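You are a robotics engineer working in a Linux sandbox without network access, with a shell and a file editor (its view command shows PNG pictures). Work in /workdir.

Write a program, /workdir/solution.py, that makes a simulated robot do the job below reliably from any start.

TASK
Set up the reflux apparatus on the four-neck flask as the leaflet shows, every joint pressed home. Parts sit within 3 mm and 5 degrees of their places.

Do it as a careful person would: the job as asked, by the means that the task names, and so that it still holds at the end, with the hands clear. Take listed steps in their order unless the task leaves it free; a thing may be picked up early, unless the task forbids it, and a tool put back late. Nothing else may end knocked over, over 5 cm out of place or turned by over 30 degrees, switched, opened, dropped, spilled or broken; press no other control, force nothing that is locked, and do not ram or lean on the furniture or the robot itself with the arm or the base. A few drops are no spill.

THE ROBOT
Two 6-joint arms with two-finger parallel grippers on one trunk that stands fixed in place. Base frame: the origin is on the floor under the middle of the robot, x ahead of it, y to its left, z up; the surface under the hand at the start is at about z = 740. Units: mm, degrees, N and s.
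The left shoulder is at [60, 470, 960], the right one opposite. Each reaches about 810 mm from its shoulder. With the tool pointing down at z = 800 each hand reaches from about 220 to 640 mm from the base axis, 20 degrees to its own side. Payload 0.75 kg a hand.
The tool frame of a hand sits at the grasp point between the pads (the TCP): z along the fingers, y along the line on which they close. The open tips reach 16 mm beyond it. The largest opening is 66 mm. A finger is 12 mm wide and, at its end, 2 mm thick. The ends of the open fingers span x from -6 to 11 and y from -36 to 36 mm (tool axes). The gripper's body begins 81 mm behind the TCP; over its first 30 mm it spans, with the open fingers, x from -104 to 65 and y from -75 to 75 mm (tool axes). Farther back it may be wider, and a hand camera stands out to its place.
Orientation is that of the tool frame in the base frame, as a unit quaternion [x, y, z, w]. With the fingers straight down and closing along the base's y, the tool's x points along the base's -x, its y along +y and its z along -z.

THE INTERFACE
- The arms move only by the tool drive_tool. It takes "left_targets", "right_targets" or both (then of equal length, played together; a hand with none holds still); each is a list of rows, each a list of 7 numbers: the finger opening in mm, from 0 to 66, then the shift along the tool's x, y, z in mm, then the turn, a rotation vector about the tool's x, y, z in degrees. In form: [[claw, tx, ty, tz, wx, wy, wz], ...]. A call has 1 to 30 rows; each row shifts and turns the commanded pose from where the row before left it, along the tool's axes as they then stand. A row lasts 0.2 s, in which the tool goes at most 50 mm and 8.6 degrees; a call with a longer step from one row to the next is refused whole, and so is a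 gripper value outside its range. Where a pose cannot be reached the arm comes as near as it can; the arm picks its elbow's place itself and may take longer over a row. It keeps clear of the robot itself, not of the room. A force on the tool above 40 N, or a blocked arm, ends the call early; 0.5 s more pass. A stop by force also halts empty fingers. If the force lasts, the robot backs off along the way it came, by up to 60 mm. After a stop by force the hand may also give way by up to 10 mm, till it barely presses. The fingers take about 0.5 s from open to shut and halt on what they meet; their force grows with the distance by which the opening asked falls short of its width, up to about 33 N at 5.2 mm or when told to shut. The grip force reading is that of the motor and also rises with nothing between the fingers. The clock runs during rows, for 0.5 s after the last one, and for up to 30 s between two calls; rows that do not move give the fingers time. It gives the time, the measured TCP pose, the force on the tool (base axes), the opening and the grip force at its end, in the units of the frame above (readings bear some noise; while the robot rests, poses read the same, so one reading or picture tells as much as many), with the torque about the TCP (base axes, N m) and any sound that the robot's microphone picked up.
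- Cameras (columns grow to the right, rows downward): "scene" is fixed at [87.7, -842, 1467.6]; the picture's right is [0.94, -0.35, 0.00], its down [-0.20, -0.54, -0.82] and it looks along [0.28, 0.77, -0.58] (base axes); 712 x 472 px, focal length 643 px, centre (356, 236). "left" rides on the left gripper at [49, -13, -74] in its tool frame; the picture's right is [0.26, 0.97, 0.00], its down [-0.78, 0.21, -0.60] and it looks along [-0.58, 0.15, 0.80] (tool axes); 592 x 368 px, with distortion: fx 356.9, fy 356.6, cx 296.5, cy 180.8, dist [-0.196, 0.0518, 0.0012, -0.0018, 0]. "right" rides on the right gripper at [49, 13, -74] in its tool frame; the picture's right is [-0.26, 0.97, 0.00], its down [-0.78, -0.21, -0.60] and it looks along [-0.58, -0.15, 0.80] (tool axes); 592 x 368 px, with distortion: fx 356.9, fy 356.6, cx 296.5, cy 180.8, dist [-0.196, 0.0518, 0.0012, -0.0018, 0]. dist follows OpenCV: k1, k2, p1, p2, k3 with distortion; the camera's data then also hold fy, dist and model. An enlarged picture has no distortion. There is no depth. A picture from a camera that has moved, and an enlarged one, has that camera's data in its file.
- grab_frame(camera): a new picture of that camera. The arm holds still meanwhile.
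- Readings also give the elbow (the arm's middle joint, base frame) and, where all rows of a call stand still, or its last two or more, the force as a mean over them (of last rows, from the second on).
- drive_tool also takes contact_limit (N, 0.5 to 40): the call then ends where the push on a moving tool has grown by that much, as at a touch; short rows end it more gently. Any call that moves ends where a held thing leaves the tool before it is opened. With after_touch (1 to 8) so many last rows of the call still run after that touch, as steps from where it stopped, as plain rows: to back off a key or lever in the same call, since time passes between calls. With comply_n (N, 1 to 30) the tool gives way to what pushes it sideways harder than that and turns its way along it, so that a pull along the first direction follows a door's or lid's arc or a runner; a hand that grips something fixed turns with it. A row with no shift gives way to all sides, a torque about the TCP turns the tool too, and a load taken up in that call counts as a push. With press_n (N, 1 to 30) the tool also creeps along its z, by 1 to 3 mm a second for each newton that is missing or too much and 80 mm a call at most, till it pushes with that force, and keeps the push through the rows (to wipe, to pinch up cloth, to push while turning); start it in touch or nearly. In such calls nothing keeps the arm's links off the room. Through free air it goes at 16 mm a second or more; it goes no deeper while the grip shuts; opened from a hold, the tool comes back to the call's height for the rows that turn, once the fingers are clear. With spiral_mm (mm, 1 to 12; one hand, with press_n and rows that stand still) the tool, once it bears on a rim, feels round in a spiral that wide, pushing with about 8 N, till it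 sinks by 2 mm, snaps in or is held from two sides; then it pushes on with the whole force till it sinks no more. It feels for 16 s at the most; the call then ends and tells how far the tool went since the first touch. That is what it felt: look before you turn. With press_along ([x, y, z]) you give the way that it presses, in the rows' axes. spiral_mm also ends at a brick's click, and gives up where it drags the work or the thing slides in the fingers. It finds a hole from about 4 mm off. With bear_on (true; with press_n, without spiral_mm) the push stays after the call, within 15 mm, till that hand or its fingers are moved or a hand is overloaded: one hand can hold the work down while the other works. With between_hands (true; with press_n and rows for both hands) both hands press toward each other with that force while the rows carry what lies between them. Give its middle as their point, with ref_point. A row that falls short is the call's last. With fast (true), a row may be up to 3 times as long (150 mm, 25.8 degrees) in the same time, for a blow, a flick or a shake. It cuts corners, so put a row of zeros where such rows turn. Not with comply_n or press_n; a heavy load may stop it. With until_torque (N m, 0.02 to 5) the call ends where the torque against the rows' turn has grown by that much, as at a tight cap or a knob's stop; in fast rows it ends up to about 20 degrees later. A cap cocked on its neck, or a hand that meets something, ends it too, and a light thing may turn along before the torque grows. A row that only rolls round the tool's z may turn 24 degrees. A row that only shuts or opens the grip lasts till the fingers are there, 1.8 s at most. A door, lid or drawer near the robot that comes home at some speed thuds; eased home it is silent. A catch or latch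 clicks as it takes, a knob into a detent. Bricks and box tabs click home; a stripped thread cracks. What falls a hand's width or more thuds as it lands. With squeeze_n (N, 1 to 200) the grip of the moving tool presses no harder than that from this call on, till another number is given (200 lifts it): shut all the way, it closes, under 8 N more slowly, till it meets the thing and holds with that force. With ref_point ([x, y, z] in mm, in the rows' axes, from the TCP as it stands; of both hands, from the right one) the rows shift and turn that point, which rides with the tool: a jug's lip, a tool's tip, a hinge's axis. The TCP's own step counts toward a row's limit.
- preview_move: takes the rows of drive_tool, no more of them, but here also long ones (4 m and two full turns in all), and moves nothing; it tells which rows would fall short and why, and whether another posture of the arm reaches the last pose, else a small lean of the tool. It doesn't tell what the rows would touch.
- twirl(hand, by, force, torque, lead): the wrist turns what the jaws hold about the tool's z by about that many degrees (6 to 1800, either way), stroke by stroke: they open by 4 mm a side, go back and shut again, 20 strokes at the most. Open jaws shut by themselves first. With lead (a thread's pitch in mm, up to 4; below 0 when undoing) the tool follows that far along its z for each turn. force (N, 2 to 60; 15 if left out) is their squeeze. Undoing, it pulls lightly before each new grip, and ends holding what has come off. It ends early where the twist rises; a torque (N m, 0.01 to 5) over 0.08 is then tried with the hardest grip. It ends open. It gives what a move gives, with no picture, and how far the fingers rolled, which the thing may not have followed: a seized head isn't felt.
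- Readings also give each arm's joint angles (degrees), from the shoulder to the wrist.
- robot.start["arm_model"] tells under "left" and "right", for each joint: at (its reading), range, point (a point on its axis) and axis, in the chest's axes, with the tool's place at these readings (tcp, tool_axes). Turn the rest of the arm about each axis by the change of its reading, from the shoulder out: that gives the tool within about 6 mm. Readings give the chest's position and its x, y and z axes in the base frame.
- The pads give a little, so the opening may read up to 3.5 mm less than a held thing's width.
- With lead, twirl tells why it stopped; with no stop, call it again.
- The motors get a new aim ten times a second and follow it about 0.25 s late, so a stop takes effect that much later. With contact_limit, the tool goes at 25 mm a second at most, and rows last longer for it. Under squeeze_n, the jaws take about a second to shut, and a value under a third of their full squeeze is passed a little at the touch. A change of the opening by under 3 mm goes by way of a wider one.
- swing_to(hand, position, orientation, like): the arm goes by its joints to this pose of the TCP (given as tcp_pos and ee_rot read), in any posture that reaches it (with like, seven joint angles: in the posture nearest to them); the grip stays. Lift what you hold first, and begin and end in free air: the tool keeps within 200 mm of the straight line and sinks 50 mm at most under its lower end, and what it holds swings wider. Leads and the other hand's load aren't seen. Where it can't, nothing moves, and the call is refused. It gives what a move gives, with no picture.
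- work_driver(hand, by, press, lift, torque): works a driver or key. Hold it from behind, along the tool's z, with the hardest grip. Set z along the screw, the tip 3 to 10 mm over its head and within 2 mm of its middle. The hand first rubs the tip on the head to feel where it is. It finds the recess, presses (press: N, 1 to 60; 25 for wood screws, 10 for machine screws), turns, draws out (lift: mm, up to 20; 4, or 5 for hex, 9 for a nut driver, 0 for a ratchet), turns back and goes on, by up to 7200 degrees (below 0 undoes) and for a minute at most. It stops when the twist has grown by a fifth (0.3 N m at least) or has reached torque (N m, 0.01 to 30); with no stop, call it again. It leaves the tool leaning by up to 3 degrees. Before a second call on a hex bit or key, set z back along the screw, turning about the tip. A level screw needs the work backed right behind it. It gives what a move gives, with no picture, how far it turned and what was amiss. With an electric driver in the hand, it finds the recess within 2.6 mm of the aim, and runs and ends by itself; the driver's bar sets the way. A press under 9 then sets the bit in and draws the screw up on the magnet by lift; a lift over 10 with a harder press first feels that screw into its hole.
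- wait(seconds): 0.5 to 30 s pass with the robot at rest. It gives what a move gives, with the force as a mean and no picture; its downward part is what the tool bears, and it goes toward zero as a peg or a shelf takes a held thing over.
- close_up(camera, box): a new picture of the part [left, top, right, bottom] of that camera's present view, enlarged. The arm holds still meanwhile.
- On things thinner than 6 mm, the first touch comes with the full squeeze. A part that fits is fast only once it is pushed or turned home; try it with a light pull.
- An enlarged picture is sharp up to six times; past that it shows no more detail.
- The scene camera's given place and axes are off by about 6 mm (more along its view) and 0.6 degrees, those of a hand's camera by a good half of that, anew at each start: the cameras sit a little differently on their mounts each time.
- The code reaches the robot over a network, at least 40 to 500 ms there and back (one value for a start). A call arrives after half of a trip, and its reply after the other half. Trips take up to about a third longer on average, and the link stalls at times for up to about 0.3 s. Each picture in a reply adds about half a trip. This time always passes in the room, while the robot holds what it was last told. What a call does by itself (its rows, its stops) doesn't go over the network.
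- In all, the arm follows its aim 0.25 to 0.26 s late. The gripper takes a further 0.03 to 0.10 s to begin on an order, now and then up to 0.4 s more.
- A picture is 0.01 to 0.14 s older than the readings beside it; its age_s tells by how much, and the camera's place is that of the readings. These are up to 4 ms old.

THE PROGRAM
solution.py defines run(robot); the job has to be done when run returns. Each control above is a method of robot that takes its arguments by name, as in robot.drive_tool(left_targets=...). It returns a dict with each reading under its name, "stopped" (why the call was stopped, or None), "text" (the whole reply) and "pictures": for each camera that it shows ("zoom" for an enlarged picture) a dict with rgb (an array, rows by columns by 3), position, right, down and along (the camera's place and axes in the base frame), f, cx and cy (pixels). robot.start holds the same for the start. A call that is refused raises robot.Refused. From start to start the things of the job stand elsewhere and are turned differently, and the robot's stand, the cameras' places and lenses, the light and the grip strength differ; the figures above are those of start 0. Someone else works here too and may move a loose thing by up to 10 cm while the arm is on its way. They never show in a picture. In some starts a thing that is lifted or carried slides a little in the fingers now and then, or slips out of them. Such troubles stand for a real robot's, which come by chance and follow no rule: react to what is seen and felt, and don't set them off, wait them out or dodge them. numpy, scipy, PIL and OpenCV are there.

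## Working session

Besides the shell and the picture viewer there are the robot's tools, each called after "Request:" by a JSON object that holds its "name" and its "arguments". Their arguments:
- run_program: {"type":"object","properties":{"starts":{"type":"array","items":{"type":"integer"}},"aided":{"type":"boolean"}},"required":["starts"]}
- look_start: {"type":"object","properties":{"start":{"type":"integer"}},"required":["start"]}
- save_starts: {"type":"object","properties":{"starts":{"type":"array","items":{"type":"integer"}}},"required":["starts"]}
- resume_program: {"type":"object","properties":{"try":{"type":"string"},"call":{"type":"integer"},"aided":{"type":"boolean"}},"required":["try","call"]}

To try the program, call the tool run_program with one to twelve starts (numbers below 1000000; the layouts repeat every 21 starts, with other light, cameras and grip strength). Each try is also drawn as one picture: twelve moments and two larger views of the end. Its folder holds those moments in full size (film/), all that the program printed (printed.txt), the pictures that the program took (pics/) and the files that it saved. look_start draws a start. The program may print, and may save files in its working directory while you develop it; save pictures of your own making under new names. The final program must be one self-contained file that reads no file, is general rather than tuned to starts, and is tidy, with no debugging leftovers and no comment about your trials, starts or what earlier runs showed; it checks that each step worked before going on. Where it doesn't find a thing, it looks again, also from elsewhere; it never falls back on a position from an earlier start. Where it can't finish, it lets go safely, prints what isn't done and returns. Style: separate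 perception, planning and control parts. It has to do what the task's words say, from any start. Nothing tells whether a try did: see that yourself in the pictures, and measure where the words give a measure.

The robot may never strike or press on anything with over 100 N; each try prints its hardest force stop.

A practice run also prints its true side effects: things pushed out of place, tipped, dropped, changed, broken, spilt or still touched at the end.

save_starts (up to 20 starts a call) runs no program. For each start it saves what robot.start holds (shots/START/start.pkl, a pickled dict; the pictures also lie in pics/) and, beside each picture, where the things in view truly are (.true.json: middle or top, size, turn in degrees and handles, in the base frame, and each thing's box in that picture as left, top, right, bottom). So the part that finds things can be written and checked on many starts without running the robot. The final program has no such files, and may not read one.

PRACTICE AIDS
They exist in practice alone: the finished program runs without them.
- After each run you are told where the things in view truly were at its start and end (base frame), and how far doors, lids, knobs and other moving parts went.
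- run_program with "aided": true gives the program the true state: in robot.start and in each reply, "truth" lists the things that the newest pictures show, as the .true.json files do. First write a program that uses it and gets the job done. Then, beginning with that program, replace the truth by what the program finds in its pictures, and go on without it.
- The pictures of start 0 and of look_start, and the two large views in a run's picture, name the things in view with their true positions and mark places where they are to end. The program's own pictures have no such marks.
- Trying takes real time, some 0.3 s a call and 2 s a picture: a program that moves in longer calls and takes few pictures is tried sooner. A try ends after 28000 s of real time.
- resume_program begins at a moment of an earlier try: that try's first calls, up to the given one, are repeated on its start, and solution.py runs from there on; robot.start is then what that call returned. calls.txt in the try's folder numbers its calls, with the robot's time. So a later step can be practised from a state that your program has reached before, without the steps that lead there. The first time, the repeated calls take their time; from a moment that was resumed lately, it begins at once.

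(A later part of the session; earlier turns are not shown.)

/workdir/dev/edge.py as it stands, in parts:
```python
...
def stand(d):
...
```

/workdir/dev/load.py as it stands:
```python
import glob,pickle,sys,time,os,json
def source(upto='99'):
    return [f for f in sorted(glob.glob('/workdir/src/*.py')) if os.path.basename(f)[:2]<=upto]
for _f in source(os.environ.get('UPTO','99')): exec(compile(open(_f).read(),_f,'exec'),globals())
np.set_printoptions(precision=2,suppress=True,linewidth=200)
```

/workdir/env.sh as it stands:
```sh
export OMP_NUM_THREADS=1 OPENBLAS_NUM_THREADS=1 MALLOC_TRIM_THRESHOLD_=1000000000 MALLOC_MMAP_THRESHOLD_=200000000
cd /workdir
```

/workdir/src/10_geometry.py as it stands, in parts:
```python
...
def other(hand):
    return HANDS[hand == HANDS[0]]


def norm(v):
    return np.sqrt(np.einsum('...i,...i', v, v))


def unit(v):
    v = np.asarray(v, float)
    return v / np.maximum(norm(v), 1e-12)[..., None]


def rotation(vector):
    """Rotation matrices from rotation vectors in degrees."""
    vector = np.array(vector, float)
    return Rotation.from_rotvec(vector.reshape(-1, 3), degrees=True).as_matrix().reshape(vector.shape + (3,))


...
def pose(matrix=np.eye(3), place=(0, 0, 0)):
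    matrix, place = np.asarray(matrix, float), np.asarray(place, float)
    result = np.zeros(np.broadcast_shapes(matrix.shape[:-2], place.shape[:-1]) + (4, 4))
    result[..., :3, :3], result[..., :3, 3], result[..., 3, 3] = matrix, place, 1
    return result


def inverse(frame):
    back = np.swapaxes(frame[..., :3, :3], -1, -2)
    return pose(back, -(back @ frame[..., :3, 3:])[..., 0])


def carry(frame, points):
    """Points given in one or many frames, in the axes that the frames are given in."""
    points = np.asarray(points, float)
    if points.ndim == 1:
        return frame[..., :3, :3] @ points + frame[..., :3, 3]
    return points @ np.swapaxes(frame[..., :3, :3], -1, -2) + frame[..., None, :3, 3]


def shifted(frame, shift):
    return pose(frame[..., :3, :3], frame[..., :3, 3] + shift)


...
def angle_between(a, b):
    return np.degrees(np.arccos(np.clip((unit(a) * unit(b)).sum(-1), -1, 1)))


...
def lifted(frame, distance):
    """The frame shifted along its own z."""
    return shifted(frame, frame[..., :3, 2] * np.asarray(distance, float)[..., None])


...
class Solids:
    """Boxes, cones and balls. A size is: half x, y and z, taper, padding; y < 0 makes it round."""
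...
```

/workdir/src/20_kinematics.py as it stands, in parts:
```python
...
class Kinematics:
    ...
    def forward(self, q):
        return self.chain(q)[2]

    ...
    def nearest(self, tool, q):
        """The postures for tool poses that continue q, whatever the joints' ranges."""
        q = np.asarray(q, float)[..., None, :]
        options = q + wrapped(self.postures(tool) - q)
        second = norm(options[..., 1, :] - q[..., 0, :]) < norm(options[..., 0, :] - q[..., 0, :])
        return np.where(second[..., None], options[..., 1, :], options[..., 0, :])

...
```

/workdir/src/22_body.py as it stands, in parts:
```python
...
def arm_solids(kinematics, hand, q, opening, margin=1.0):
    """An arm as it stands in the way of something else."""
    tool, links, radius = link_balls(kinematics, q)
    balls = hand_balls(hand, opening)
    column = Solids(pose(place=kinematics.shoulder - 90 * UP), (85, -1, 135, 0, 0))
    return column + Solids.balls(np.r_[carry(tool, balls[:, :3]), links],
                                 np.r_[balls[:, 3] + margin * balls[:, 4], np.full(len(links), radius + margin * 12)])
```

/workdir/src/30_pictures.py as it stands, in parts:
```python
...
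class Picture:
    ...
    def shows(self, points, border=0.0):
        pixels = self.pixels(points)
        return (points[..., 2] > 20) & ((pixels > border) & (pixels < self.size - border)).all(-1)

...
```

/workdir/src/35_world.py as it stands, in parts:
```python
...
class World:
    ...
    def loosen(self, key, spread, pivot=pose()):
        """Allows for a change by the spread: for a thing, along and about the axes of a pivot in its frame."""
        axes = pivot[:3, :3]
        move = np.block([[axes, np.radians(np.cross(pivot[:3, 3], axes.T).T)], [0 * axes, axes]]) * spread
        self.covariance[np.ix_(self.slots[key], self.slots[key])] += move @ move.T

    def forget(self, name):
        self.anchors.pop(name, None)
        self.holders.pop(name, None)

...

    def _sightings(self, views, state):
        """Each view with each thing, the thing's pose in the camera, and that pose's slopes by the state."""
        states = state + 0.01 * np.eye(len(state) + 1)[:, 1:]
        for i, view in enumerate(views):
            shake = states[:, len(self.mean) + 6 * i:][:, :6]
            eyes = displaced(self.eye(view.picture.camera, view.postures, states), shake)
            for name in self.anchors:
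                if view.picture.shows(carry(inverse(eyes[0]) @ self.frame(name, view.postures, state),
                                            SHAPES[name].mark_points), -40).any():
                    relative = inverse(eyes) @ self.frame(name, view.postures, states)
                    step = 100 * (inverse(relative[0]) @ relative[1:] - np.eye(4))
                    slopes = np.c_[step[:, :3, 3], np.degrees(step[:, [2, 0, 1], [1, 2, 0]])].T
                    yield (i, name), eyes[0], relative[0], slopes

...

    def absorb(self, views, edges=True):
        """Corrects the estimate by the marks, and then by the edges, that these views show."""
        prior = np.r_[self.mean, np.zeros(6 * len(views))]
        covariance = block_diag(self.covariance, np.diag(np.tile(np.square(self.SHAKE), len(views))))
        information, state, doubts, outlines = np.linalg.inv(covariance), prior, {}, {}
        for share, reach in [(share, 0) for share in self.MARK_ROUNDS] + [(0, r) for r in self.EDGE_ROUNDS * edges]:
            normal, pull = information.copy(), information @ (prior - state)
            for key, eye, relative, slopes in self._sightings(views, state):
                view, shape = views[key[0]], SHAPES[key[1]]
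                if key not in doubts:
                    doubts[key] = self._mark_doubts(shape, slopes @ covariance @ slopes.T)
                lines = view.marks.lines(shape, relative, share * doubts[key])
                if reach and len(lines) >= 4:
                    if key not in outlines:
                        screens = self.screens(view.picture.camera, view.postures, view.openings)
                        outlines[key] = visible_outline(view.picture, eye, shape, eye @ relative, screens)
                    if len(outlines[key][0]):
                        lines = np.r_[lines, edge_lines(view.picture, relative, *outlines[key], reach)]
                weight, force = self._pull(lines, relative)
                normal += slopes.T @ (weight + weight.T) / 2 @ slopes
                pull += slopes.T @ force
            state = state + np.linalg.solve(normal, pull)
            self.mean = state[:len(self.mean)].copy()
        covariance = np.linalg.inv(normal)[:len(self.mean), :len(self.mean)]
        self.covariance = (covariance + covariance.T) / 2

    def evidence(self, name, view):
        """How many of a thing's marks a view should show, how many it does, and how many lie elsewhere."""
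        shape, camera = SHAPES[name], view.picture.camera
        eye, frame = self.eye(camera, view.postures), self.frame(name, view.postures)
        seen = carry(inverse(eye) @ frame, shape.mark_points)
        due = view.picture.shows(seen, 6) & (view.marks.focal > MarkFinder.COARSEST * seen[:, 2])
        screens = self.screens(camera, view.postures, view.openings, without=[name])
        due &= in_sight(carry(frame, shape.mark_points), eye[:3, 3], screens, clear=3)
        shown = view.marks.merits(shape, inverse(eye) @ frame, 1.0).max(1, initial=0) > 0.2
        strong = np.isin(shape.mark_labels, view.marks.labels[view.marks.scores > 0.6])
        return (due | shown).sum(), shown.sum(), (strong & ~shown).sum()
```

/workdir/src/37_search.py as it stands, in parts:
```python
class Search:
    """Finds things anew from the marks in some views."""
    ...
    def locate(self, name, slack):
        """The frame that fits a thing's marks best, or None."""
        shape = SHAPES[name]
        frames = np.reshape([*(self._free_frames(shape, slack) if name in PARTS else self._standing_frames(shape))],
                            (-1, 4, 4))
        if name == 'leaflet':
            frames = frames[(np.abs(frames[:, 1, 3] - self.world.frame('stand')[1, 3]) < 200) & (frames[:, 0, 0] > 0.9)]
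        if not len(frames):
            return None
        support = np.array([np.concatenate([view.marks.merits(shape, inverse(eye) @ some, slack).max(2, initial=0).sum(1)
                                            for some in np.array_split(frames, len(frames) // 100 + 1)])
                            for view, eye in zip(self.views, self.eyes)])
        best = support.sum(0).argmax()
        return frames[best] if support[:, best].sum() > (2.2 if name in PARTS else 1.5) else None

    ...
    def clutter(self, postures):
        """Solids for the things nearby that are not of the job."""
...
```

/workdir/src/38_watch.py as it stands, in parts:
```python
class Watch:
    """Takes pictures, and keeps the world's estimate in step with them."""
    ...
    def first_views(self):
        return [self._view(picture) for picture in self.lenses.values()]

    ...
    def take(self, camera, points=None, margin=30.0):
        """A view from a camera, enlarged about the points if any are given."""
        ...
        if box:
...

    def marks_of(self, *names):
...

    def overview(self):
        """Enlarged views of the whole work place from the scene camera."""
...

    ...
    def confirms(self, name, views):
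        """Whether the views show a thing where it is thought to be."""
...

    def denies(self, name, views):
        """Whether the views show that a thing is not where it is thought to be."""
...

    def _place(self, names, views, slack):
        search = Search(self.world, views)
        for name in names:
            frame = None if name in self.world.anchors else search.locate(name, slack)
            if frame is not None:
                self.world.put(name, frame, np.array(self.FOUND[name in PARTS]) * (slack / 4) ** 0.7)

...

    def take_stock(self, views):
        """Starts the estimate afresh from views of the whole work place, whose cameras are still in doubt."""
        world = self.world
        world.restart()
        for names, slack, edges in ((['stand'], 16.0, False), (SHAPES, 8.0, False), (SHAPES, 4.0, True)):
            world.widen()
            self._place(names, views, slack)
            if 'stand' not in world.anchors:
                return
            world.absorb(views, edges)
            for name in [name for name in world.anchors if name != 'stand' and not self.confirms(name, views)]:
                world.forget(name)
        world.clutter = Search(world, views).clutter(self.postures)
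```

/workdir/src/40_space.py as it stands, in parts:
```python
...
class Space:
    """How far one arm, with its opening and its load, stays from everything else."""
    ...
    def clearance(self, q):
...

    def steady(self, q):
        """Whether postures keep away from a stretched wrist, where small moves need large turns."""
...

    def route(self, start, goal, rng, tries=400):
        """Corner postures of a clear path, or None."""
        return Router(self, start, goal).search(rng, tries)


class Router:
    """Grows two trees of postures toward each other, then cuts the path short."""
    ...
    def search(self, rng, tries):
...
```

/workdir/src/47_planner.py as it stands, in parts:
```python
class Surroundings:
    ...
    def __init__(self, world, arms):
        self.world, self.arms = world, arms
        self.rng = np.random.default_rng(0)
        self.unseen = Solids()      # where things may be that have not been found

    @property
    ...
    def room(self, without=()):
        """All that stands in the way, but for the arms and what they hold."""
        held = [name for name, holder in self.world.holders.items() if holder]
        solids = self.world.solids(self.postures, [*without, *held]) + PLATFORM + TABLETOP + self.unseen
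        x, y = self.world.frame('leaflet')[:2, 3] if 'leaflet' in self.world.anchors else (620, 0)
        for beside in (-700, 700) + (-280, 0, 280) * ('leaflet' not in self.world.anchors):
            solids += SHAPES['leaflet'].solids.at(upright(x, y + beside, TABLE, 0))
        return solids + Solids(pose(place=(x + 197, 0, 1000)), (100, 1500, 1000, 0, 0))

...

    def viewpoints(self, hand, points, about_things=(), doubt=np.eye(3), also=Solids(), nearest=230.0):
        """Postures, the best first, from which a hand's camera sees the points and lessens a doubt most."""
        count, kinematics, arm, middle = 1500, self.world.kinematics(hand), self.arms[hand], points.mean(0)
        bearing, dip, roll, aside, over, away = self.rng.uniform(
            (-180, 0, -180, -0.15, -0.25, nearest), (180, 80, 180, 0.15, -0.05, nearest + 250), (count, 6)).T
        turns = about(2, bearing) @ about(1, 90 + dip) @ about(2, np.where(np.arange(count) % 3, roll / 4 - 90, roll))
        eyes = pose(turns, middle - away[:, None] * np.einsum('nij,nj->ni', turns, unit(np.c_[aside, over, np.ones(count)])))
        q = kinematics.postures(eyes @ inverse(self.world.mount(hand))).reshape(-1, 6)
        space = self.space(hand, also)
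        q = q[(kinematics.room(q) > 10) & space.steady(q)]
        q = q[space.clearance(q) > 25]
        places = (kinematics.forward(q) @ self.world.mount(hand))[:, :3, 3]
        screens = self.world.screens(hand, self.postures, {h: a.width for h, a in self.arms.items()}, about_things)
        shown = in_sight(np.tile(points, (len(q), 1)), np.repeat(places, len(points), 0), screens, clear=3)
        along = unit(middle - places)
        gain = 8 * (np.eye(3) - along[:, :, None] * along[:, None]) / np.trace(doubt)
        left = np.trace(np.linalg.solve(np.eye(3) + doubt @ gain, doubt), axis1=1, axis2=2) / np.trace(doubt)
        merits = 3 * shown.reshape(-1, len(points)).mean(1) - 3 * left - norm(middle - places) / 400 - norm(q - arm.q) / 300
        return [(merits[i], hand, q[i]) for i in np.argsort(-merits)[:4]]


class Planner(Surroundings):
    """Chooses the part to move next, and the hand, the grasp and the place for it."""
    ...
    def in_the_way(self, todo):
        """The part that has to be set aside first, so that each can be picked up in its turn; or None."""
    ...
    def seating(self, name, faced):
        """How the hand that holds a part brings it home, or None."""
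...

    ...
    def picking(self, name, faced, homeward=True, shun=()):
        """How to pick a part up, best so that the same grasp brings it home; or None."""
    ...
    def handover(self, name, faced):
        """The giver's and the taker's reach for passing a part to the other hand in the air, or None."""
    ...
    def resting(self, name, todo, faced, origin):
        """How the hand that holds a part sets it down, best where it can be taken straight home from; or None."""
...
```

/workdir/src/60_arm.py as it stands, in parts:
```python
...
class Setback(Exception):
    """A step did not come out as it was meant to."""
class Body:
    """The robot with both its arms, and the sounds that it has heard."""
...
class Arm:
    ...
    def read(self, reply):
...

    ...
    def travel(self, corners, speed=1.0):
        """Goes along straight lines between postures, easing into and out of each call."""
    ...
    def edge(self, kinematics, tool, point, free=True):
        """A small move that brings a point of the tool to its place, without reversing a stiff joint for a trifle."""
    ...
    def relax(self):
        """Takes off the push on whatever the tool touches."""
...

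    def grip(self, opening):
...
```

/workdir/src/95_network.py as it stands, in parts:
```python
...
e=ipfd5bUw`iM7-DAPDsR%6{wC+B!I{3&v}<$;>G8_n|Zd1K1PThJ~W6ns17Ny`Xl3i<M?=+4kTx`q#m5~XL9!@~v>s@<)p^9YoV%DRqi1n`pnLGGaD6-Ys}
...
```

```bash
. /workdir/env.sh; python3 - <<'E'
s=open('src/35_world.py').read()
s=s.replace('''    def _sightings(self, views, state):''','''    def _sightings(self, views, names, state):''')
s=s.replace('''            for name in self.anchors:
                if view.picture.shows(''','''            for name in names:
                if view.picture.shows(''')
s=s.replace('''    def absorb(self, views, edges=True):''','''    def absorb(self, views, edges=True, names=None):''')
s=s.replace("in self._sightings(views, state):","in self._sightings(views, names or self.anchors, state):")
s=s.replace('''    def evidence(self, name, view):''','''    def fit(self, name, views):
        """Corrects one thing alone, by views from which all else has been learnt before."""
        trial, slot = copy.copy(self), self.slots[name]
        trial.absorb(views, names=[name])
        self.mean[slot], self.covariance[np.ix_(slot, slot)] = trial.mean[slot], trial.covariance[np.ix_(slot, slot)]

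    def vagueness(self, name):
        """By how many mm a thing's marks may lie off, as seen from the stand."""
        def points(states):
            return carry(inverse(self.frame('stand', state=states)) @ self.local(name, states), SHAPES[name].mark_points)

        return np.sqrt(np.diag(self.doubt(lambda states: points(states).reshape(len(states), -1))).max())

    def evidence(self, name, view):''')
open('src/35_world.py','w').write(s)

s=open('src/38_watch.py').read()
a=s.index('    def _place('); b=s.index('    def take_stock')
s=s[:a]+'''    def settles(self, name, views):
        """Whether the views leave no doubt about where a thing is."""
        if name not in self.world.anchors:
            return False
        counts = np.array([self.world.evidence(name, view) for view in views])
        due, shown, _ = counts.sum(0)
        return name in FURNITURE or ((counts[:, 1] >= 3).sum() >= 2 and shown > 0.55 * due and self.world.vagueness(name) < 1.5)

    def _place(self, name, views, slack):
        frame = Search(self.world, views).locate(name, slack)
        if frame is not None:
            self.world.put(name, frame, np.array(self.FOUND[name in PARTS]) * (slack / 4) ** 0.7)
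        return frame is not None

    def recognise(self, name, views):
        """Places a thing afresh by the views, or else forgets it."""
        self.world.forget(name)
        if self._place(name, views, 3.0):
            self.world.fit(name, views)
            if not self.confirms(name, views):
                self.world.forget(name)

'''+s[b:]
s=s.replace('''            self._place(names, views, slack)
''','''            for name in names:
                if name not in world.anchors:
                    self._place(name, views, slack)
''')
open('src/38_watch.py','w').write(s)

s=open('src/37_search.py').read()
s=s.replace('''        if name == 'leaflet':
            frames = frames[(np.abs(frames[:, 1, 3] - self.world.frame('stand')[1, 3]) < 200) & (frames[:, 0, 0] > 0.9)]
''','''        if name != 'stand':
            aside = np.abs(frames[:, 1, 3] - self.world.frame('stand')[1, 3])
            frames = frames[(aside < 300) & (frames[:, 0, 0] > 0.9) if name == 'leaflet' else aside < 520]
''')
open('src/37_search.py','w').write(s)
E
cat > src/70_job.py <<'E'
class Mover:
    """Moves the arms through the room, and looks at things from where they are best seen."""

    def __init__(self, robot):
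        self.body = Body(robot)
        self.arms, self.watch = self.body.arms, Watch(self.body)
        self.world = self.watch.world
        self.planner = Planner(self.world, self.arms)

    def frame(self, name):
        return self.world.frame(name, self.watch.postures)

    def tool(self, hand):
        return self.world.kinematics(hand).forward(self.arms[hand].q)

    def held(self, hand):
        return next((name for name, holder in self.world.holders.items() if holder == hand), None)

    def go(self, hand, posture, also=Solids()):
        arm = self.arms[hand]
        route = self.planner.route(hand, posture, also)
        if route is None:
            raise Setback(f'the {hand} arm finds no free way')
        arm.travel(route[1:], 0.7 if self.held(hand) else 1.0)

    def line(self, hand, tool, **options):
        self.arms[hand].line(self.world.kinematics(hand), tool, **options)

    def park(self, hand):
        if np.abs(self.arms[hand].q - Planner.PARKED[hand]).max() > 4:
            self.go(hand, Planner.PARKED[hand])

    def open_wide(self, hand):
        if self.arms[hand].claw < Arm.WIDEST and self.planner.space(hand).clearance(self.arms[hand].q) > 22:
            self.arms[hand].grip(Arm.WIDEST)

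    def look_at(self, points, hands=HANDS, margin=30.0, **wishes):
        """A list with one view of the points from a free hand; it is empty if none gets to see them."""
        offers = [offer for hand in hands if not self.held(hand) for offer in self.planner.viewpoints(hand, points, **wishes)]
        for _, hand, posture in sorted(offers, key=lambda offer: -offer[0])[:4]:
            route = self.planner.route(hand, posture, tries=120)
            if route:
                self.open_wide(hand)
                self.arms[hand].travel(route[1:])
                self.open_wide(hand)
                return [self.watch.take(hand, points, margin)]
        return []

    def _unknown_side(self, place, views):
        """A doubt that is largest in the direction in which the views tell least about a place."""
        knowledge = 0.1 * np.eye(3)
        for view in views:
            eye = self.world.eye(view.picture.camera, view.postures)
            if view.picture.shows(carry(inverse(eye), place), 20):
                along = unit(place - eye[:3, 3])
                knowledge += np.eye(3) - np.outer(along, along)
        return np.linalg.inv(knowledge)

    def _sweep(self):
        """Places on the table that together cover the work place."""
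        middle = self.world.frame('stand')[:3, 3] if 'stand' in self.world.anchors else np.array([430, -50, TABLE])
        return [middle + (x, y, 50) for x, y in ((0, 260), (0, -230), (60, 60), (-40, -60), (-120, 150), (100, -200))]

    def survey(self):
        """Looks the work place over from above, and finds all things of the job."""
        self.planner.lacking = set(SHAPES)
        views = self.watch.first_views()
        self.park('right')
        views += self.watch.overview()
        for attempt in range(3):
            places = self._sweep()
            for hand, turn in (('left', (0, 2, 4, 0)), ('right', (1, 3, 5, 1))):
                for i in turn:
                    area = places[i] + 200 * np.array([(0, -1, 0), (0, 1, 0), (0, 0, 0)])
                    views += self.look_at(area, [hand], 300, doubt=self._unknown_side(places[i], views), nearest=330)
                self.park(hand)
            self.watch.take_stock(views)
            if 'stand' in self.world.anchors:
                return self.find([name for name in SHAPES if name != 'stand'], views, located=True)
        raise Setback('the flask is not to be seen')

    def find(self, names, views, located=False):
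        """Looks for things from ever new places, until it is sure where they are."""
        leads = {name: [carry(self.frame(name), SHAPES[name].middle * UP)] * 2 if name in self.world.anchors else []
                 for name in names}
        looks = dict.fromkeys(names, 0)
        while True:
            for name in names if not located else ():
                self.watch.recognise(name, views)
            located = False
            self.planner.lacking = {name for name in PARTS if name not in self.world.anchors}
            names = [name for name in names if not self.watch.settles(name, views)
                     and looks[name] < (12 if name in self.planner.lacking else 3)]
            if not names:
                break
            name = min(names, key=looks.get)
            fresh = self._look_for(name, leads[name], looks[name], views)
            looks[name] += 1
            self.watch.absorb(fresh)
            views = views + fresh
        if self.planner.lacking:
            raise Setback(f"the {' and the '.join(sorted(self.planner.lacking))} cannot be found")

    def _look_for(self, name, leads, looks, views):
        """New views of where a thing is thought to be, was last, is hinted at, or might be."""
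        if name in self.world.anchors:
            points, margin = self.watch.marks_of(name), 60
        elif name == 'leaflet':
            points, margin = self.world.frame('stand')[None, :3, 3] + (200, -100, 130), 400
        else:
            hints = Search(self.world, views).hints(name)
            places = [*leads, *hints[:2], *hints[:1], *self._sweep()]
            points, margin = places[looks % len(places)][None], 140
        doubt = self._unknown_side(points.mean(0), views[-3:])
        fresh = self.look_at(points, margin=margin, about_things=[name], doubt=doubt, nearest=200 + margin / 2)
        return fresh + [self.watch.take('scene', points, margin)] * 1 if looks % 2 == 0 else fresh


class Handler(Mover):
    """Picks parts up, passes them from hand to hand and puts them in their places, by eye and by feel."""

    STAND_OFF = (130.0, 100.0, 75.0)
    NUDGED = (2, 2, 1, 1.5, 1.5, 2)                 # what may have happened to a part that stands loose
    GRIPPED = (1.5, 0.5, 1.5, 0.7, 2.5, 0.7)        # to a part as the fingers close, in the tool's axes
    SLID = [(1.5, 0.2, 1.5, 0.2, 1.5, 0.2), (6, 1, 6, 1, 10, 1)]
    RIM = (7, 4, 1.5, -1, -3, -5.5, -9)             # mm above a socket's mouth at which the tip is steered
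    LAG = 3.0                                       # mm by which the tip may trail before it counts as caught

    def _pivot(self, name):
        """The tool's axes, at the point of a part's axis that lies between the pads."""
        hold = inverse(self.world.local(name))
        pads = carry(hold, 8 * UP)
        return pose(hold[:3, :3], pads[2] * UP)

    def _track(self, name, views, spreads, pivot=pose()):
        """Follows a thing into new views, allowing for ever larger moves; tells whether they show it."""
        before = self.world.mean.copy(), self.world.covariance.copy()
        for spread in spreads:
            self.world.loosen(name, spread, pivot)
            self.watch.absorb(views)
            if self.watch.confirms(name, views):
                return True
            self.world.mean, self.world.covariance = (values.copy() for values in before)
        return False

    def check_table(self, views):
        """Finds again those loose things that the views show to have moved."""
        moved = [name for name in self.world.anchors if name not in ('stand', 'leaflet')
                 and not self.world.holders[name] and self.watch.denies(name, views)]
        if moved:
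            self.find(moved, views)
        return bool(moved)

    def _sight(self, name, hand, others=()):
        """Makes sure from a hand's camera, and from others if need be, that a part is where it was."""
        pivot, views = pose(place=PARTS[name].middle * UP), []
        for camera in (hand, 'scene', *others):
            views.append(self.watch.take(camera, self.watch.marks_of(name), 60))
            if self._track(name, views, [self.NUDGED], pivot):
                return views
        self.find([name], views + self.watch.overview())
        raise Setback(f'the {name} was not where it had been')

    def _approach(self, name, reach):
        """Brings an open hand up to a part by sight, and stops short of it."""
        hand, kinematics = reach.hand, self.world.kinematics(reach.hand)
        self.park(other(hand)) if not self.held(other(hand)) else None
        self.open_wide(hand)
        stops = self.planner.stand_off(reach, self.STAND_OFF)
        if self.planner.space(hand).clearance(stops[0][1]) < 8:
            self.arms[hand].grip(reach.opening)
        self.go(hand, stops[0][1])
        self.arms[hand].grip(reach.opening) if self.arms[hand].claw != reach.opening else None
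        for i, (back, _) in enumerate(stops):
            if i:
                self.line(hand, lifted(self.frame(name) @ reach.hold, -back))
            views = self._sight(name, hand)
            step = gap(reach.frame @ reach.hold, self.frame(name) @ reach.hold)
            if not self.world.holders[name] and (self.check_table(views) or norm(step[:3]) > 6 or norm(step[3:]) > 5):
                raise Setback(f'things near the {name} are not where they had been')

    def _grasp(self, name, reach):
        hand, arm = reach.hand, self.arms[reach.hand]
        self._approach(name, reach)
        tool, pads = self.frame(name) @ reach.hold, 8 * UP
        try:
            self.line(hand, lifted(tool, -6), pace=8)
            for _ in range(3):
                arm.edge(self.world.kinematics(hand), tool, pads)
                if norm(carry(self.tool(hand), pads) - carry(tool, pads)) < 1:
                    break
            local = inverse(self.tool(hand)) @ self.frame(name)
            arm.grip(0)
            if not -4.5 < arm.width - reach.width < 2.5:
                raise Setback(f'the fingers closed to {arm.width:.0f} mm, not on the {name}')
        except Setback:
            self._withdraw(hand, reach.opening)
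            raise
        self.world.put(name, centred(local), (0.2, 0.2, 0.2, 0.1, 0.1, 5), hand)
        self.world.loosen(name, self.GRIPPED, self._pivot(name))

    def _withdraw(self, hand, opening):
        self.arms[hand].relax()
        self.arms[hand].grip(opening)
        self.line(hand, lifted(self.tool(hand), -BACK), pace=8)

    def check_hold(self, name, near=()):
        """Finds how a part sits in the fingers, and how the things named near stand to it."""
        hand = self.world.holders[name]
        if self.arms[hand].width < 2:
            raise Setback(f'the {name} slipped from the fingers')
        points = np.r_[self.watch.marks_of(name), np.reshape(near, (-1, 3))]
        views = [self.watch.take(hand), self.watch.take('scene', points)]
        for attempt in range(3):
            if self._track(name, views, self.SLID, self._pivot(name)):
                return views
            views += self.look_at(points, about_things=[name], doubt=self._unknown_side(points.mean(0), views))
        frame = Search(self.world, views).locate(name, 3.0)
        if frame is not None and norm(carry(inverse(frame), self.tool(hand)[:3, 3])[:2]) < 25:
            self.world.put(name, inverse(self.tool(hand)) @ frame, Watch.FOUND[True], hand)
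            self.world.fit(name, views)
        raise Setback(f'the {name} has shifted in the fingers')

    def pick(self, name, reach):
        self._grasp(name, reach)
        self.line(reach.hand, shifted(self.tool(reach.hand), reach.lift), pace=6, free=False)
        self.check_hold(name)

    def hand_over(self, name, gift, take):
        self.park(take.hand)
        self.go(gift.hand, gift.posture)
        self.check_hold(name)
        self._grasp(name, take)
        self._withdraw(gift.hand, gift.opening)
        self.check_hold(name)

    def put(self, name, reach, home):
        """Lowers a part into a place and lets go of it; one that goes home is pressed until it snaps."""
        hand, lowering = reach.hand, Lowering(self, name, reach)
        self.park(other(hand))
        self.go(hand, self.world.kinematics(hand).nearest(lowering.tool(lowering.top), reach.posture))
        self._take_aim(name, reach, lowering)
        try:
            lowering.descend(home)
        except Setback:
            if self.arms[hand].width > 2:
                self.line(hand, lowering.tool(lowering.top), pace=6, free=False)
            raise
        frame = self.frame(name)
        self.world.put(name, frame, (1, 1, 1.5, 1, 1, 3))
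        self._withdraw(hand, reach.opening)

    def _take_aim(self, name, reach, lowering):
        """Looks at a held part and at its place until it is sure how the one lies to the other."""
        mouth = lowering.frame(lowering.depth)[:3, 3]
        views = self.check_hold(name, mouth)
        for _ in range(2):
            doubt = lowering.doubt()
            if np.trace(doubt) < 0.05 * (_ + 1) ** 3:
                break
            points = np.array([mouth + 3 * lowering.way, self.frame(name)[:3, 3]])
            sweep = self.planner.sweep(reach)
            fresh = self.look_at(points, margin=50, about_things=[name], doubt=doubt, also=sweep)
            self.watch.absorb(fresh)
        step = gap(reach.frame @ reach.hold, lowering.tool(0))
        if norm(step[:3]) > 5 or norm(step[3:]) > 5:
            raise Setback(f'the {name} sits otherwise in the fingers than it did')


def centred(local):
    """A part's frame in the tool's axes, once the pads have pressed its axis into their middle."""
    axis = local[:3, 2]
    between = local[:3, 3] + axis * ((8 * UP - local[:3, 3]) @ axis)
    turn = rotation(np.degrees(np.cross(axis, unit(axis * (1, 0, 1)))))
    return pose(turn @ local[:3, :3], between * (1, 0, 1) + turn @ (local[:3, 3] - between))


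class Lowering:
    """The way of a held part down into a place. Heights are mm above where it is to end."""

    RIM = np.array([7, 4, 1.5, -1, -3, -5.5, -9])   # mm above the mouth at which the tip is steered
    LAG = 3.0                                       # mm by which the tip may trail before it counts as caught
    PRESS = 9.0                                     # mm by which the command may go beyond the seat

    def __init__(self, mover, name, reach):
        self.mover, self.world, self.name, self.hand, self.host = mover, mover.world, name, reach.hand, reach.host
        self.place = inverse(self.world.frame(reach.host)) @ reach.frame
        self.way, self.top = unit(reach.lift), norm(reach.lift)
        self.depth = self.top - HOVER

    def frame(self, height):
        return shifted(self.world.frame(self.host) @ self.place, height * self.way)

    def tool(self, height):
        return self.frame(height) @ inverse(self.world.local(self.name))

    def offset(self):
        """The tip's height, and how far it lies aside."""
        offset = self.mover.frame(self.name)[:3, 3] - self.frame(0)[:3, 3]
        return offset @ self.way, norm(offset - self.way * (offset @ self.way))

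    def doubt(self):
        """The covariance of how far the tip lies aside from the mouth."""
        mouth = carry(inverse(self.world.frame(self.host)), self.frame(self.depth)[:3, 3])
        postures, across = self.mover.watch.postures, np.eye(3) - np.outer(self.way, self.way)
        return self.world.doubt(lambda states: (self.world.frame(self.name, postures, states)[:, :3, 3]
                                                - carry(self.world.frame(self.host, state=states), mouth)) @ across)

    def _step(self, height):
        """Sends the tip to a height, and tells by how much it trails."""
        arm, kinematics, free = self.mover.arms[self.hand], self.world.kinematics(self.hand), height > self.depth + 1
        if self.offset()[0] - height > 12:
            arm.line(kinematics, self.tool(height), pace=6, free=free)
        else:
            arm.edge(kinematics, self.tool(height), self.world.local(self.name)[:3, 3], free)
        if arm.width < 2:
            raise Setback(f'the {self.name} slipped from the fingers')
        return self.offset()[0] - height

    def descend(self, home):
        sounds = self.mover.body.sounds
        sounds.clear()
        entry = [self.depth + 12, *(self.depth + self.RIM)]
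        further = np.linspace(entry[-1], 4, int(entry[-1] / (7 if self.depth < 60 else 20)) + 2)[1:]
        for height in [height for height in (*entry, *further) if height >= 4]:
            if self._step(height) > self.LAG and 'snap' not in sounds:
                raise Setback(f'the {self.name} caught on its way in')
            if home and 'snap' in sounds:
                return
        for height in np.arange(1.5, -self.PRESS - 1 if home else -2, -1.5):
            lag = self._step(height)
            if 'snap' in sounds if home else lag > 1.5:
                return
        if home:
            raise Setback(f'the {self.name} did not snap home')


class Job(Handler):
    """Takes the leaflet's steps in their order, and goes over again what did not work."""

    PATIENCE = 12       # setbacks in a row

    def __init__(self, robot):
        super().__init__(robot)
        self.todo = list(SEATS)
        self.aside, self.reviewed = None, False
        self.origin, self.shunned, self.passes = pose(), [], 0

    def faced(self, name):
        return name in FACINGS and self.passes < 3

    def fetch(self):
        """Picks up the next part, or one that has to be set aside first."""
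        self.park('right')
        views = self.watch.overview()
        for name in self.todo:
            self.world.loosen(name, np.array(self.NUDGED) / 3, pose(place=PARTS[name].middle * UP))
        self.watch.absorb(views)
        self.check_table(views)
        places = np.array([self.watch.marks_of(name)[:2] for name in SEATS])
        if self.reviewed is False or norm(places - self.reviewed)[[list(SEATS).index(n) for n in self.todo]].max() > 8:
            self.aside, self.reviewed = self.planner.in_the_way(self.todo), places
        name = self.aside or self.todo[0]
        reach = self.planner.picking(name, self.faced(name), not self.aside, self.shunned)
        if reach is None:
            self.find([name], views)
            raise Setback(f'no hand gets at the {name}')
        self.origin = reach.frame
        self.shunned.append(reach)
        self.pick(name, reach)

    def deliver(self, name):
        """Brings a held part home, or a step nearer to it."""
        faced, homeward = self.faced(name), name != self.aside and name == self.todo[0]
        reach = homeward and self.planner.seating(name, faced)
        if reach:
            self.put(name, reach, home=True)
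            self.todo.remove(name)
            self.passes, self.shunned = 0, []
            return
        self.passes += homeward
        pair = homeward and self.planner.handover(name, faced)
        reach = None if pair and pair[1].direct else self.planner.resting(name, self.todo, faced, self.origin)
        if reach and (reach.direct or not pair):
            self.put(name, reach, home=False)
            self.reviewed, self.shunned = False, []
        elif pair := pair or self.planner.handover(name, faced):
            self.hand_over(name, *pair)
        else:
            raise Setback(f'there is no place to bring the {name} to')

    def advance(self):
        if 'stand' not in self.world.anchors:
            return self.survey()
        for hand in HANDS:
            if (name := self.held(hand)) and self.arms[hand].width < 2:
                self.world.put(name, shifted(self.frame(name), -UP * (self.frame(name)[2, 3] - TABLE)), np.ones(6))
                self.arms[hand].grip(30)
                return self.find([name], self.watch.overview())
            if name:
                return self.deliver(name)
        if lacking := [name for name in PARTS if name not in self.world.anchors]:
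            return self.find(lacking, self.watch.overview())
        return self.fetch()

    def run(self):
        setbacks = 0
        while self.todo and setbacks < self.PATIENCE:
            left = len(self.todo)
            try:
                self.advance()
            except Setback as setback:
                print(f'Going over it again: {setback}.')
                setbacks += 1
            if len(self.todo) < left:
                setbacks = 0
        for hand in HANDS:
            self.park(hand)
        print('Not done: ' + ', '.join(self.todo) if self.todo else 'The apparatus is set up.')


def run(robot):
    Job(robot).run()
E
python3 - <<'E'
s=open('src/47_planner.py').read()
s=s.replace('''        self.unseen = Solids()      # where things may be that have not been found
''','''        self.lacking = set()        # things that have not been found, and so may stand anywhere
''')
s=s.replace(" + PLATFORM + TABLETOP + self.unseen"," + PLATFORM + TABLETOP")
s=s.replace('''    def viewpoints(self''','''    def _unseen(self):
        """The layer above the table in which lacking things may stand."""
        heights = [SHAPES[name].length + 20 if name in PARTS else 250 for name in self.lacking]
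        return Solids(pose(place=(500, 0, TABLE)), (300, 1500, max(heights), 0, 0)) if heights else Solids()

    def route(self, hand, posture, also=Solids(), tries=400):
        """Corner postures of a clear way for an arm, or None."""
        space, start = self.space(hand, also + self._unseen()), self.arms[hand].q
        if space.clearance(np.array([start, posture])).min() < -10:
            space = self.space(hand, also)
        return Router(space, start, posture).search(self.rng, tries)

    def stand_off(self, reach, distances):
        """The distances and postures at which a hand stops on its straight way in: far off if it can, and near."""
        kinematics, backs = self.world.kinematics(reach.hand), np.arange(BACK, max(distances) + 1, 5)
        path = [reach.posture]
        for back in backs:
            path.append(kinematics.nearest(lifted(reach.frame @ reach.hold, -back), path[-1]))
        obstacles = self.room() + self.arm(other(reach.hand))
        space = Space(kinematics, reach.hand, obstacles, reach.opening)
        clearances = space.clearance(np.array(path[1:]))
        free = np.logical_and.accumulate((clearances > min(clearances[0] - 2, 8)) & space.steady(np.array(path[1:])))
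        far = [(backs[i], path[i + 1]) for i in np.nonzero(free & np.isin(backs, distances))[0][-1:]]
        return far + [(BACK, path[1])]

    def sweep(self, reach):
        """An arm as it will stand when it has put a part down, and when it has drawn back."""
        kinematics = self.world.kinematics(reach.hand)
        path = kinematics.nearest(lifted(reach.frame @ reach.hold, [0, -BACK]), reach.posture)
        return sum((arm_solids(kinematics, reach.hand, q, reach.opening) for q in path), Solids())

    def viewpoints(self''')
s=s.replace("        space = self.space(hand, also)\n        q = q[(kinematics.room(q) > 10)","        space = self.space(hand, also + self._unseen())\n        q = q[(kinematics.room(q) > 10)")
open('src/47_planner.py','w').write(s)
s=open('src/40_space.py').read()
s=s.replace('''
    def route(self, start, goal, rng, tries=400):
        """Corner postures of a clear path, or None."""
        return Router(self, start, goal).search(rng, tries)
''','')
open('src/40_space.py','w').write(s)
E
grep recall tmp/a.log
```

```text
2000 355 0.747 recall 0.674 median 2.04 p90 4.33 false/pic 16.50
4000 913 0.704 recall 0.739 median 1.97 p90 4.36 false/pic 17.71
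6001 1459 0.676 recall 0.734 median 1.88 p90 4.21 false/pic 15.44
8001 1891 0.666 recall 0.761 median 1.87 p90 4.25 false/pic 15.57
```

```bash
. /workdir/env.sh; cat > dev/devrun.py <<'E'
"""dev harness: runs src/ with tracing into log.txt and labelled views into views.pkl"""
import load,functools,traceback
from load import *
NAMES={'red septum':'septum','thermometer adapter':'adapter','dropping funnel':'funnel','bulb condenser':'condenser','yellow thermometer':'thermometer','green stopper':'stopper','drying tube':'drying tube'}
S=dict(depth=0,t=0,calls=0,pics=0,job=None,truth={},views=[],cpu=time.process_time())
def log(*a): print('%4d %4.0f %3.0f'%(S['calls'],S['t'],time.process_time()-S['cpu']),' '*S['depth']+' '.join(str(x) for x in a),file=S['log'],flush=True)
def desc(r):
    if isinstance(r,Reach):
        z=r.hold[:3,2]; a=angle_between(z,-UP)*(1 if r.hold[2,0]<0 else -1); return '<%s h%.0f a%.0f o%.0f m%.1f %s %s q%s>'%(r.hand[0],(r.hold[2,3]+7*z[2]),a,r.opening,r.merit,r.host[:4],r.frame[:3,3].round().astype(int).tolist(),r.posture.round().astype(int).tolist())
    if isinstance(r,(str,bool,np.bool_)): return str(r)
    if isinstance(r,(float,int,np.floating)): return '%.1f'%r
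    if isinstance(r,(list,tuple)) and r and isinstance(r[0],str): return ','.join(r)
    if isinstance(r,(list,tuple)) and r and isinstance(r[0],View): return 'v'+','.join(str(v.i) for v in r[-6:])
    return ''
def trace(cls,name,after=None,quiet=False):
    f=getattr(cls,name)
    @functools.wraps(f)
    def g(self,*a,**k):
        if not quiet: log(name,*filter(None,map(desc,a)))
        S['depth']+=1
        try:
            r=f(self,*a,**k)
            if after: after(self,r,*a,**k)
            return r
        except Setback as e:
            if not getattr(e,'seen',0): log('!!',e); e.seen=1
            raise
        finally: S['depth']-=1
    setattr(cls,name,g)
def centre(name,F):
    off={'funnel':3.5,'condenser':10.5}.get(name,0); L=210 if name=='thermometer' else PARTS[name].length
    return carry(F,(0,off,L/2))
def errors(names=None):
    j=S['job']; E={n:centre(n,j.frame(n))-t['centre'] for n,t in S['truth'].items() if n in j.world.anchors}
    g=np.median(list(E.values()),0) if E else 0
    return ' '.join('%s%s'%(n[:4],(e-g).round().astype(int).tolist()) for n,e in E.items() if not names or n in names)+' gauge %s'%np.round(g)
class Tap:
    def __init__(s,robot): s.robot=robot; s.start=robot.start; s.Refused=robot.Refused; s.note(robot.start)
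    def note(s,r):
        S['t']=r.get('time',S['t'])
        for t in r.get('truth') or []:
            if t['name'] in NAMES: S['truth'][NAMES[t['name']]]=t
    def __getattr__(s,name):
        def call(**kw):
            S['calls']+=1; r=getattr(s.robot,name)(**kw); s.note(r); S['last']=r
            extra=[l for l in r.get('text','').split('\n') if l.startswith('heard') or 'reach' in l or 'short' in l]
            if extra or r.get('stopped'): log('#',name,r.get('stopped'),extra)
            return r
        return call
def flush_views(watch):
    w=watch.world
    for v in S['views']:
        pickle.dump(dict(i=v.i,cam=v.picture.camera,jpg=cv2.imencode('.jpg',v.picture.rgb[...,::-1],[cv2.IMWRITE_JPEG_QUALITY,96,cv2.IMWRITE_JPEG_SAMPLING_FACTOR,cv2.IMWRITE_JPEG_SAMPLING_FACTOR_444])[1],
            picture={k:x for k,x in v.picture.__dict__.items() if k not in('rgb','tones')},marks=v.marks.__dict__,postures=v.postures,openings=v.openings,call=v.call,truth=v.truth,
            world={k:copy.copy(getattr(w,k)) for k in('mean','anchors','holders')},sd=np.sqrt(np.diag(w.covariance)),clutter=(w.clutter.frames,w.clutter.sizes)),S['f'])
    S['f'].flush(); S['views']=[]
def install():
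    def viewed(self,v,*a): v.i=S['pics']; v.call=S['calls']; v.truth=(S.get('last') or {}).get('truth'); S['pics']+=1; S['views'].append(v)
    trace(Watch,'_view',viewed,True)
    f=Arm._send
    def send(self,aims):
        if 'stand' in S['job'].world.anchors and S['job'].surveyed: flush_views(S['job'].watch)
        return f(self,aims)
    Arm._send=send; Job.surveyed=False
    def surveyed(self,r): self.surveyed=True; log(errors())
    trace(Mover,'survey',surveyed)
    trace(Watch,'take_stock',lambda s,r,v:log('lacks',[n for n in SHAPES if n not in s.world.anchors],errors()))
    trace(Mover,'find',lambda s,r,names,*a,**k:log(errors(names)))
    trace(Mover,'look_at',lambda s,r,*a,**k:log('look_at',[(v.i,v.picture.camera) for v in r]),True)
    trace(Handler,'_track',lambda s,r,name,views,*a:log('track',name,r,desc(views),[tuple(map(int,s.world.evidence(name,v))) for v in views],errors([name]) if S['truth'] else ''),True)
    for n in('pick','put','hand_over'): trace(Handler,n)
    trace(Handler,'_grasp',lambda s,r,name,reach:log('width %.1f of %.1f'%(s.arms[reach.hand].width,reach.width)),True)
    trace(Handler,'_take_aim',lambda s,r,name,reach,l:log('aim sd %.2f'%np.sqrt(np.trace(l.doubt())),'change',gap(reach.frame@reach.hold,l.tool(0)).round(1)),True)
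    trace(Planner,'in_the_way',lambda s,r,t:log('in_the_way',r),True)
    def stepped(s,r,h): S.setdefault('steps',[]).append('%.0f:%.1f/%.1f'%(h,r,s.offset()[1]))
    trace(Lowering,'_step',stepped,True)
    d=Lowering.descend
    def descend(s,home):
        S['steps']=[]
        try: return d(s,home)
        finally: log('descend',*S['steps'],'F',np.round(S['last'][s.hand+'_ft_force']))
    Lowering.descend=descend
    trace(Job,'advance',quiet=True)
def run(robot,hook=None):
    S['log']=open('log.txt','w'); S['f']=open('views.pkl','wb'); pickle.dump({k:v if k!='pictures' else {c:{a:(b if a!='rgb' else np.zeros(b.shape,'u1')) for a,b in p.items()} for c,p in v.items()} for k,v in robot.start.items()},S['f'])
    install(); job=S['job']=Job(Tap(robot))
    try: hook(job) if hook else job.run()
    except Exception: log(traceback.format_exc()); print(traceback.format_exc()[-600:])
    finally: flush_views(job.watch); log('end pics',S['pics'])
E
cat > solution.py <<'E'
import os,sys
os.environ['OMP_NUM_THREADS']=os.environ['OPENBLAS_NUM_THREADS']='1'
sys.path.insert(0,'/workdir/dev')
from devrun import run
E
python3 dev/pack.py nets/a.pkl 0.25; python3 -c "import solution; print('ok')"
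```

```text
259580
ok
```

Request:
{"name": "run_program", "arguments": {"starts": [2016], "aided": true}}

```text
start 2016: the program ran to its end; ended at 771 s after 402 calls; force stops 0; side effects: none; picture: runs/021_start2016/film.png
truly, at the start (base frame, mm): red septum middle [283.0, -95.0, 761.0], turned -60.0 degrees; thermometer adapter middle [430.0, -278.0, 769.0], turned -40.0 degrees; dropping funnel middle [452.0, 132.0, 830.0], turned -7.0 degrees; bulb condenser middle [316.0, 131.0, 834.0], turned 168.0 degrees; yellow thermometer middle [359.0, 70.0, 861.0], turned -89.0 degrees; green stopper middle [324.0, -160.0, 762.0], turned -53.0 degrees; drying tube middle [501.0, -217.0, 795.0], turned -82.0 degrees; glassware holder middle [359.0, 70.0, 782.0], turned -89.0 degrees; glassware holder middle [380.0, -350.0, 759.0], turned -90.0 degrees; scrap tray middle [315.0, 295.0, 754.0], turned -90.0 degrees; leaflet middle [637.0, -281.0, 873.0], turned -91.0 degrees; clogged cartridge middle [470.0, 280.0, 770.0], turned -90.0 degrees
truly, at the end (base frame, mm): red septum middle [283.0, -95.0, 761.0], turned -60.0 degrees; thermometer adapter middle [430.0, -278.0, 769.0], turned -40.0 degrees; dropping funnel middle [452.0, 132.0, 830.0], turned -7.0 degrees; bulb condenser middle [316.0, 131.0, 834.0], turned 168.0 degrees; yellow thermometer middle [359.0, 70.0, 861.0], turned -89.0 degrees; green stopper middle [324.0, -160.0, 762.0], turned -53.0 degrees; drying tube middle [501.0, -217.0, 795.0], turned -82.0 degrees; filter base middle [410.0, 530.0, 817.0], turned -90.0 degrees; clamp knob middle [300.0, 430.0, 754.0], turned -90.0 degrees; filter hood middle [450.0, 390.0, 784.0], turned -90.0 degrees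; pressure plate middle [300.0, 640.0, 751.0], turned -90.0 degrees; scrap tray middle [315.0, 295.0, 754.0], turned -90.0 degrees; leaflet middle [639.0, 530.0, 873.0], turned -90.0 degrees; clogged cartridge middle [470.0, 280.0, 770.0], turned -90.0 degrees; glassware holder middle [380.0, -350.0, 759.0], turned -90.0 degrees
Going over it again: the condenser cannot be found.
Going over it again: the adapter was not where it had been.
Going over it again: things near the adapter are not where they had been.
Going over it again: the adapter was not where it had been.
Going over it again: the adapter was not where it had been.
Going over it again: things near the adapter are not where they had been.
Going over it again: the condenser cannot be found.
Going over it again: the condenser cannot be found.
Going over it again: the condenser cannot be found.
Going over it again: the condenser cannot be found.
Going over it again: the condenser cannot be found.
Going over it again: the condenser cannot be found.
Not done: adapter, septum, condenser, funnel, drying tube, stopper, thermometer
```

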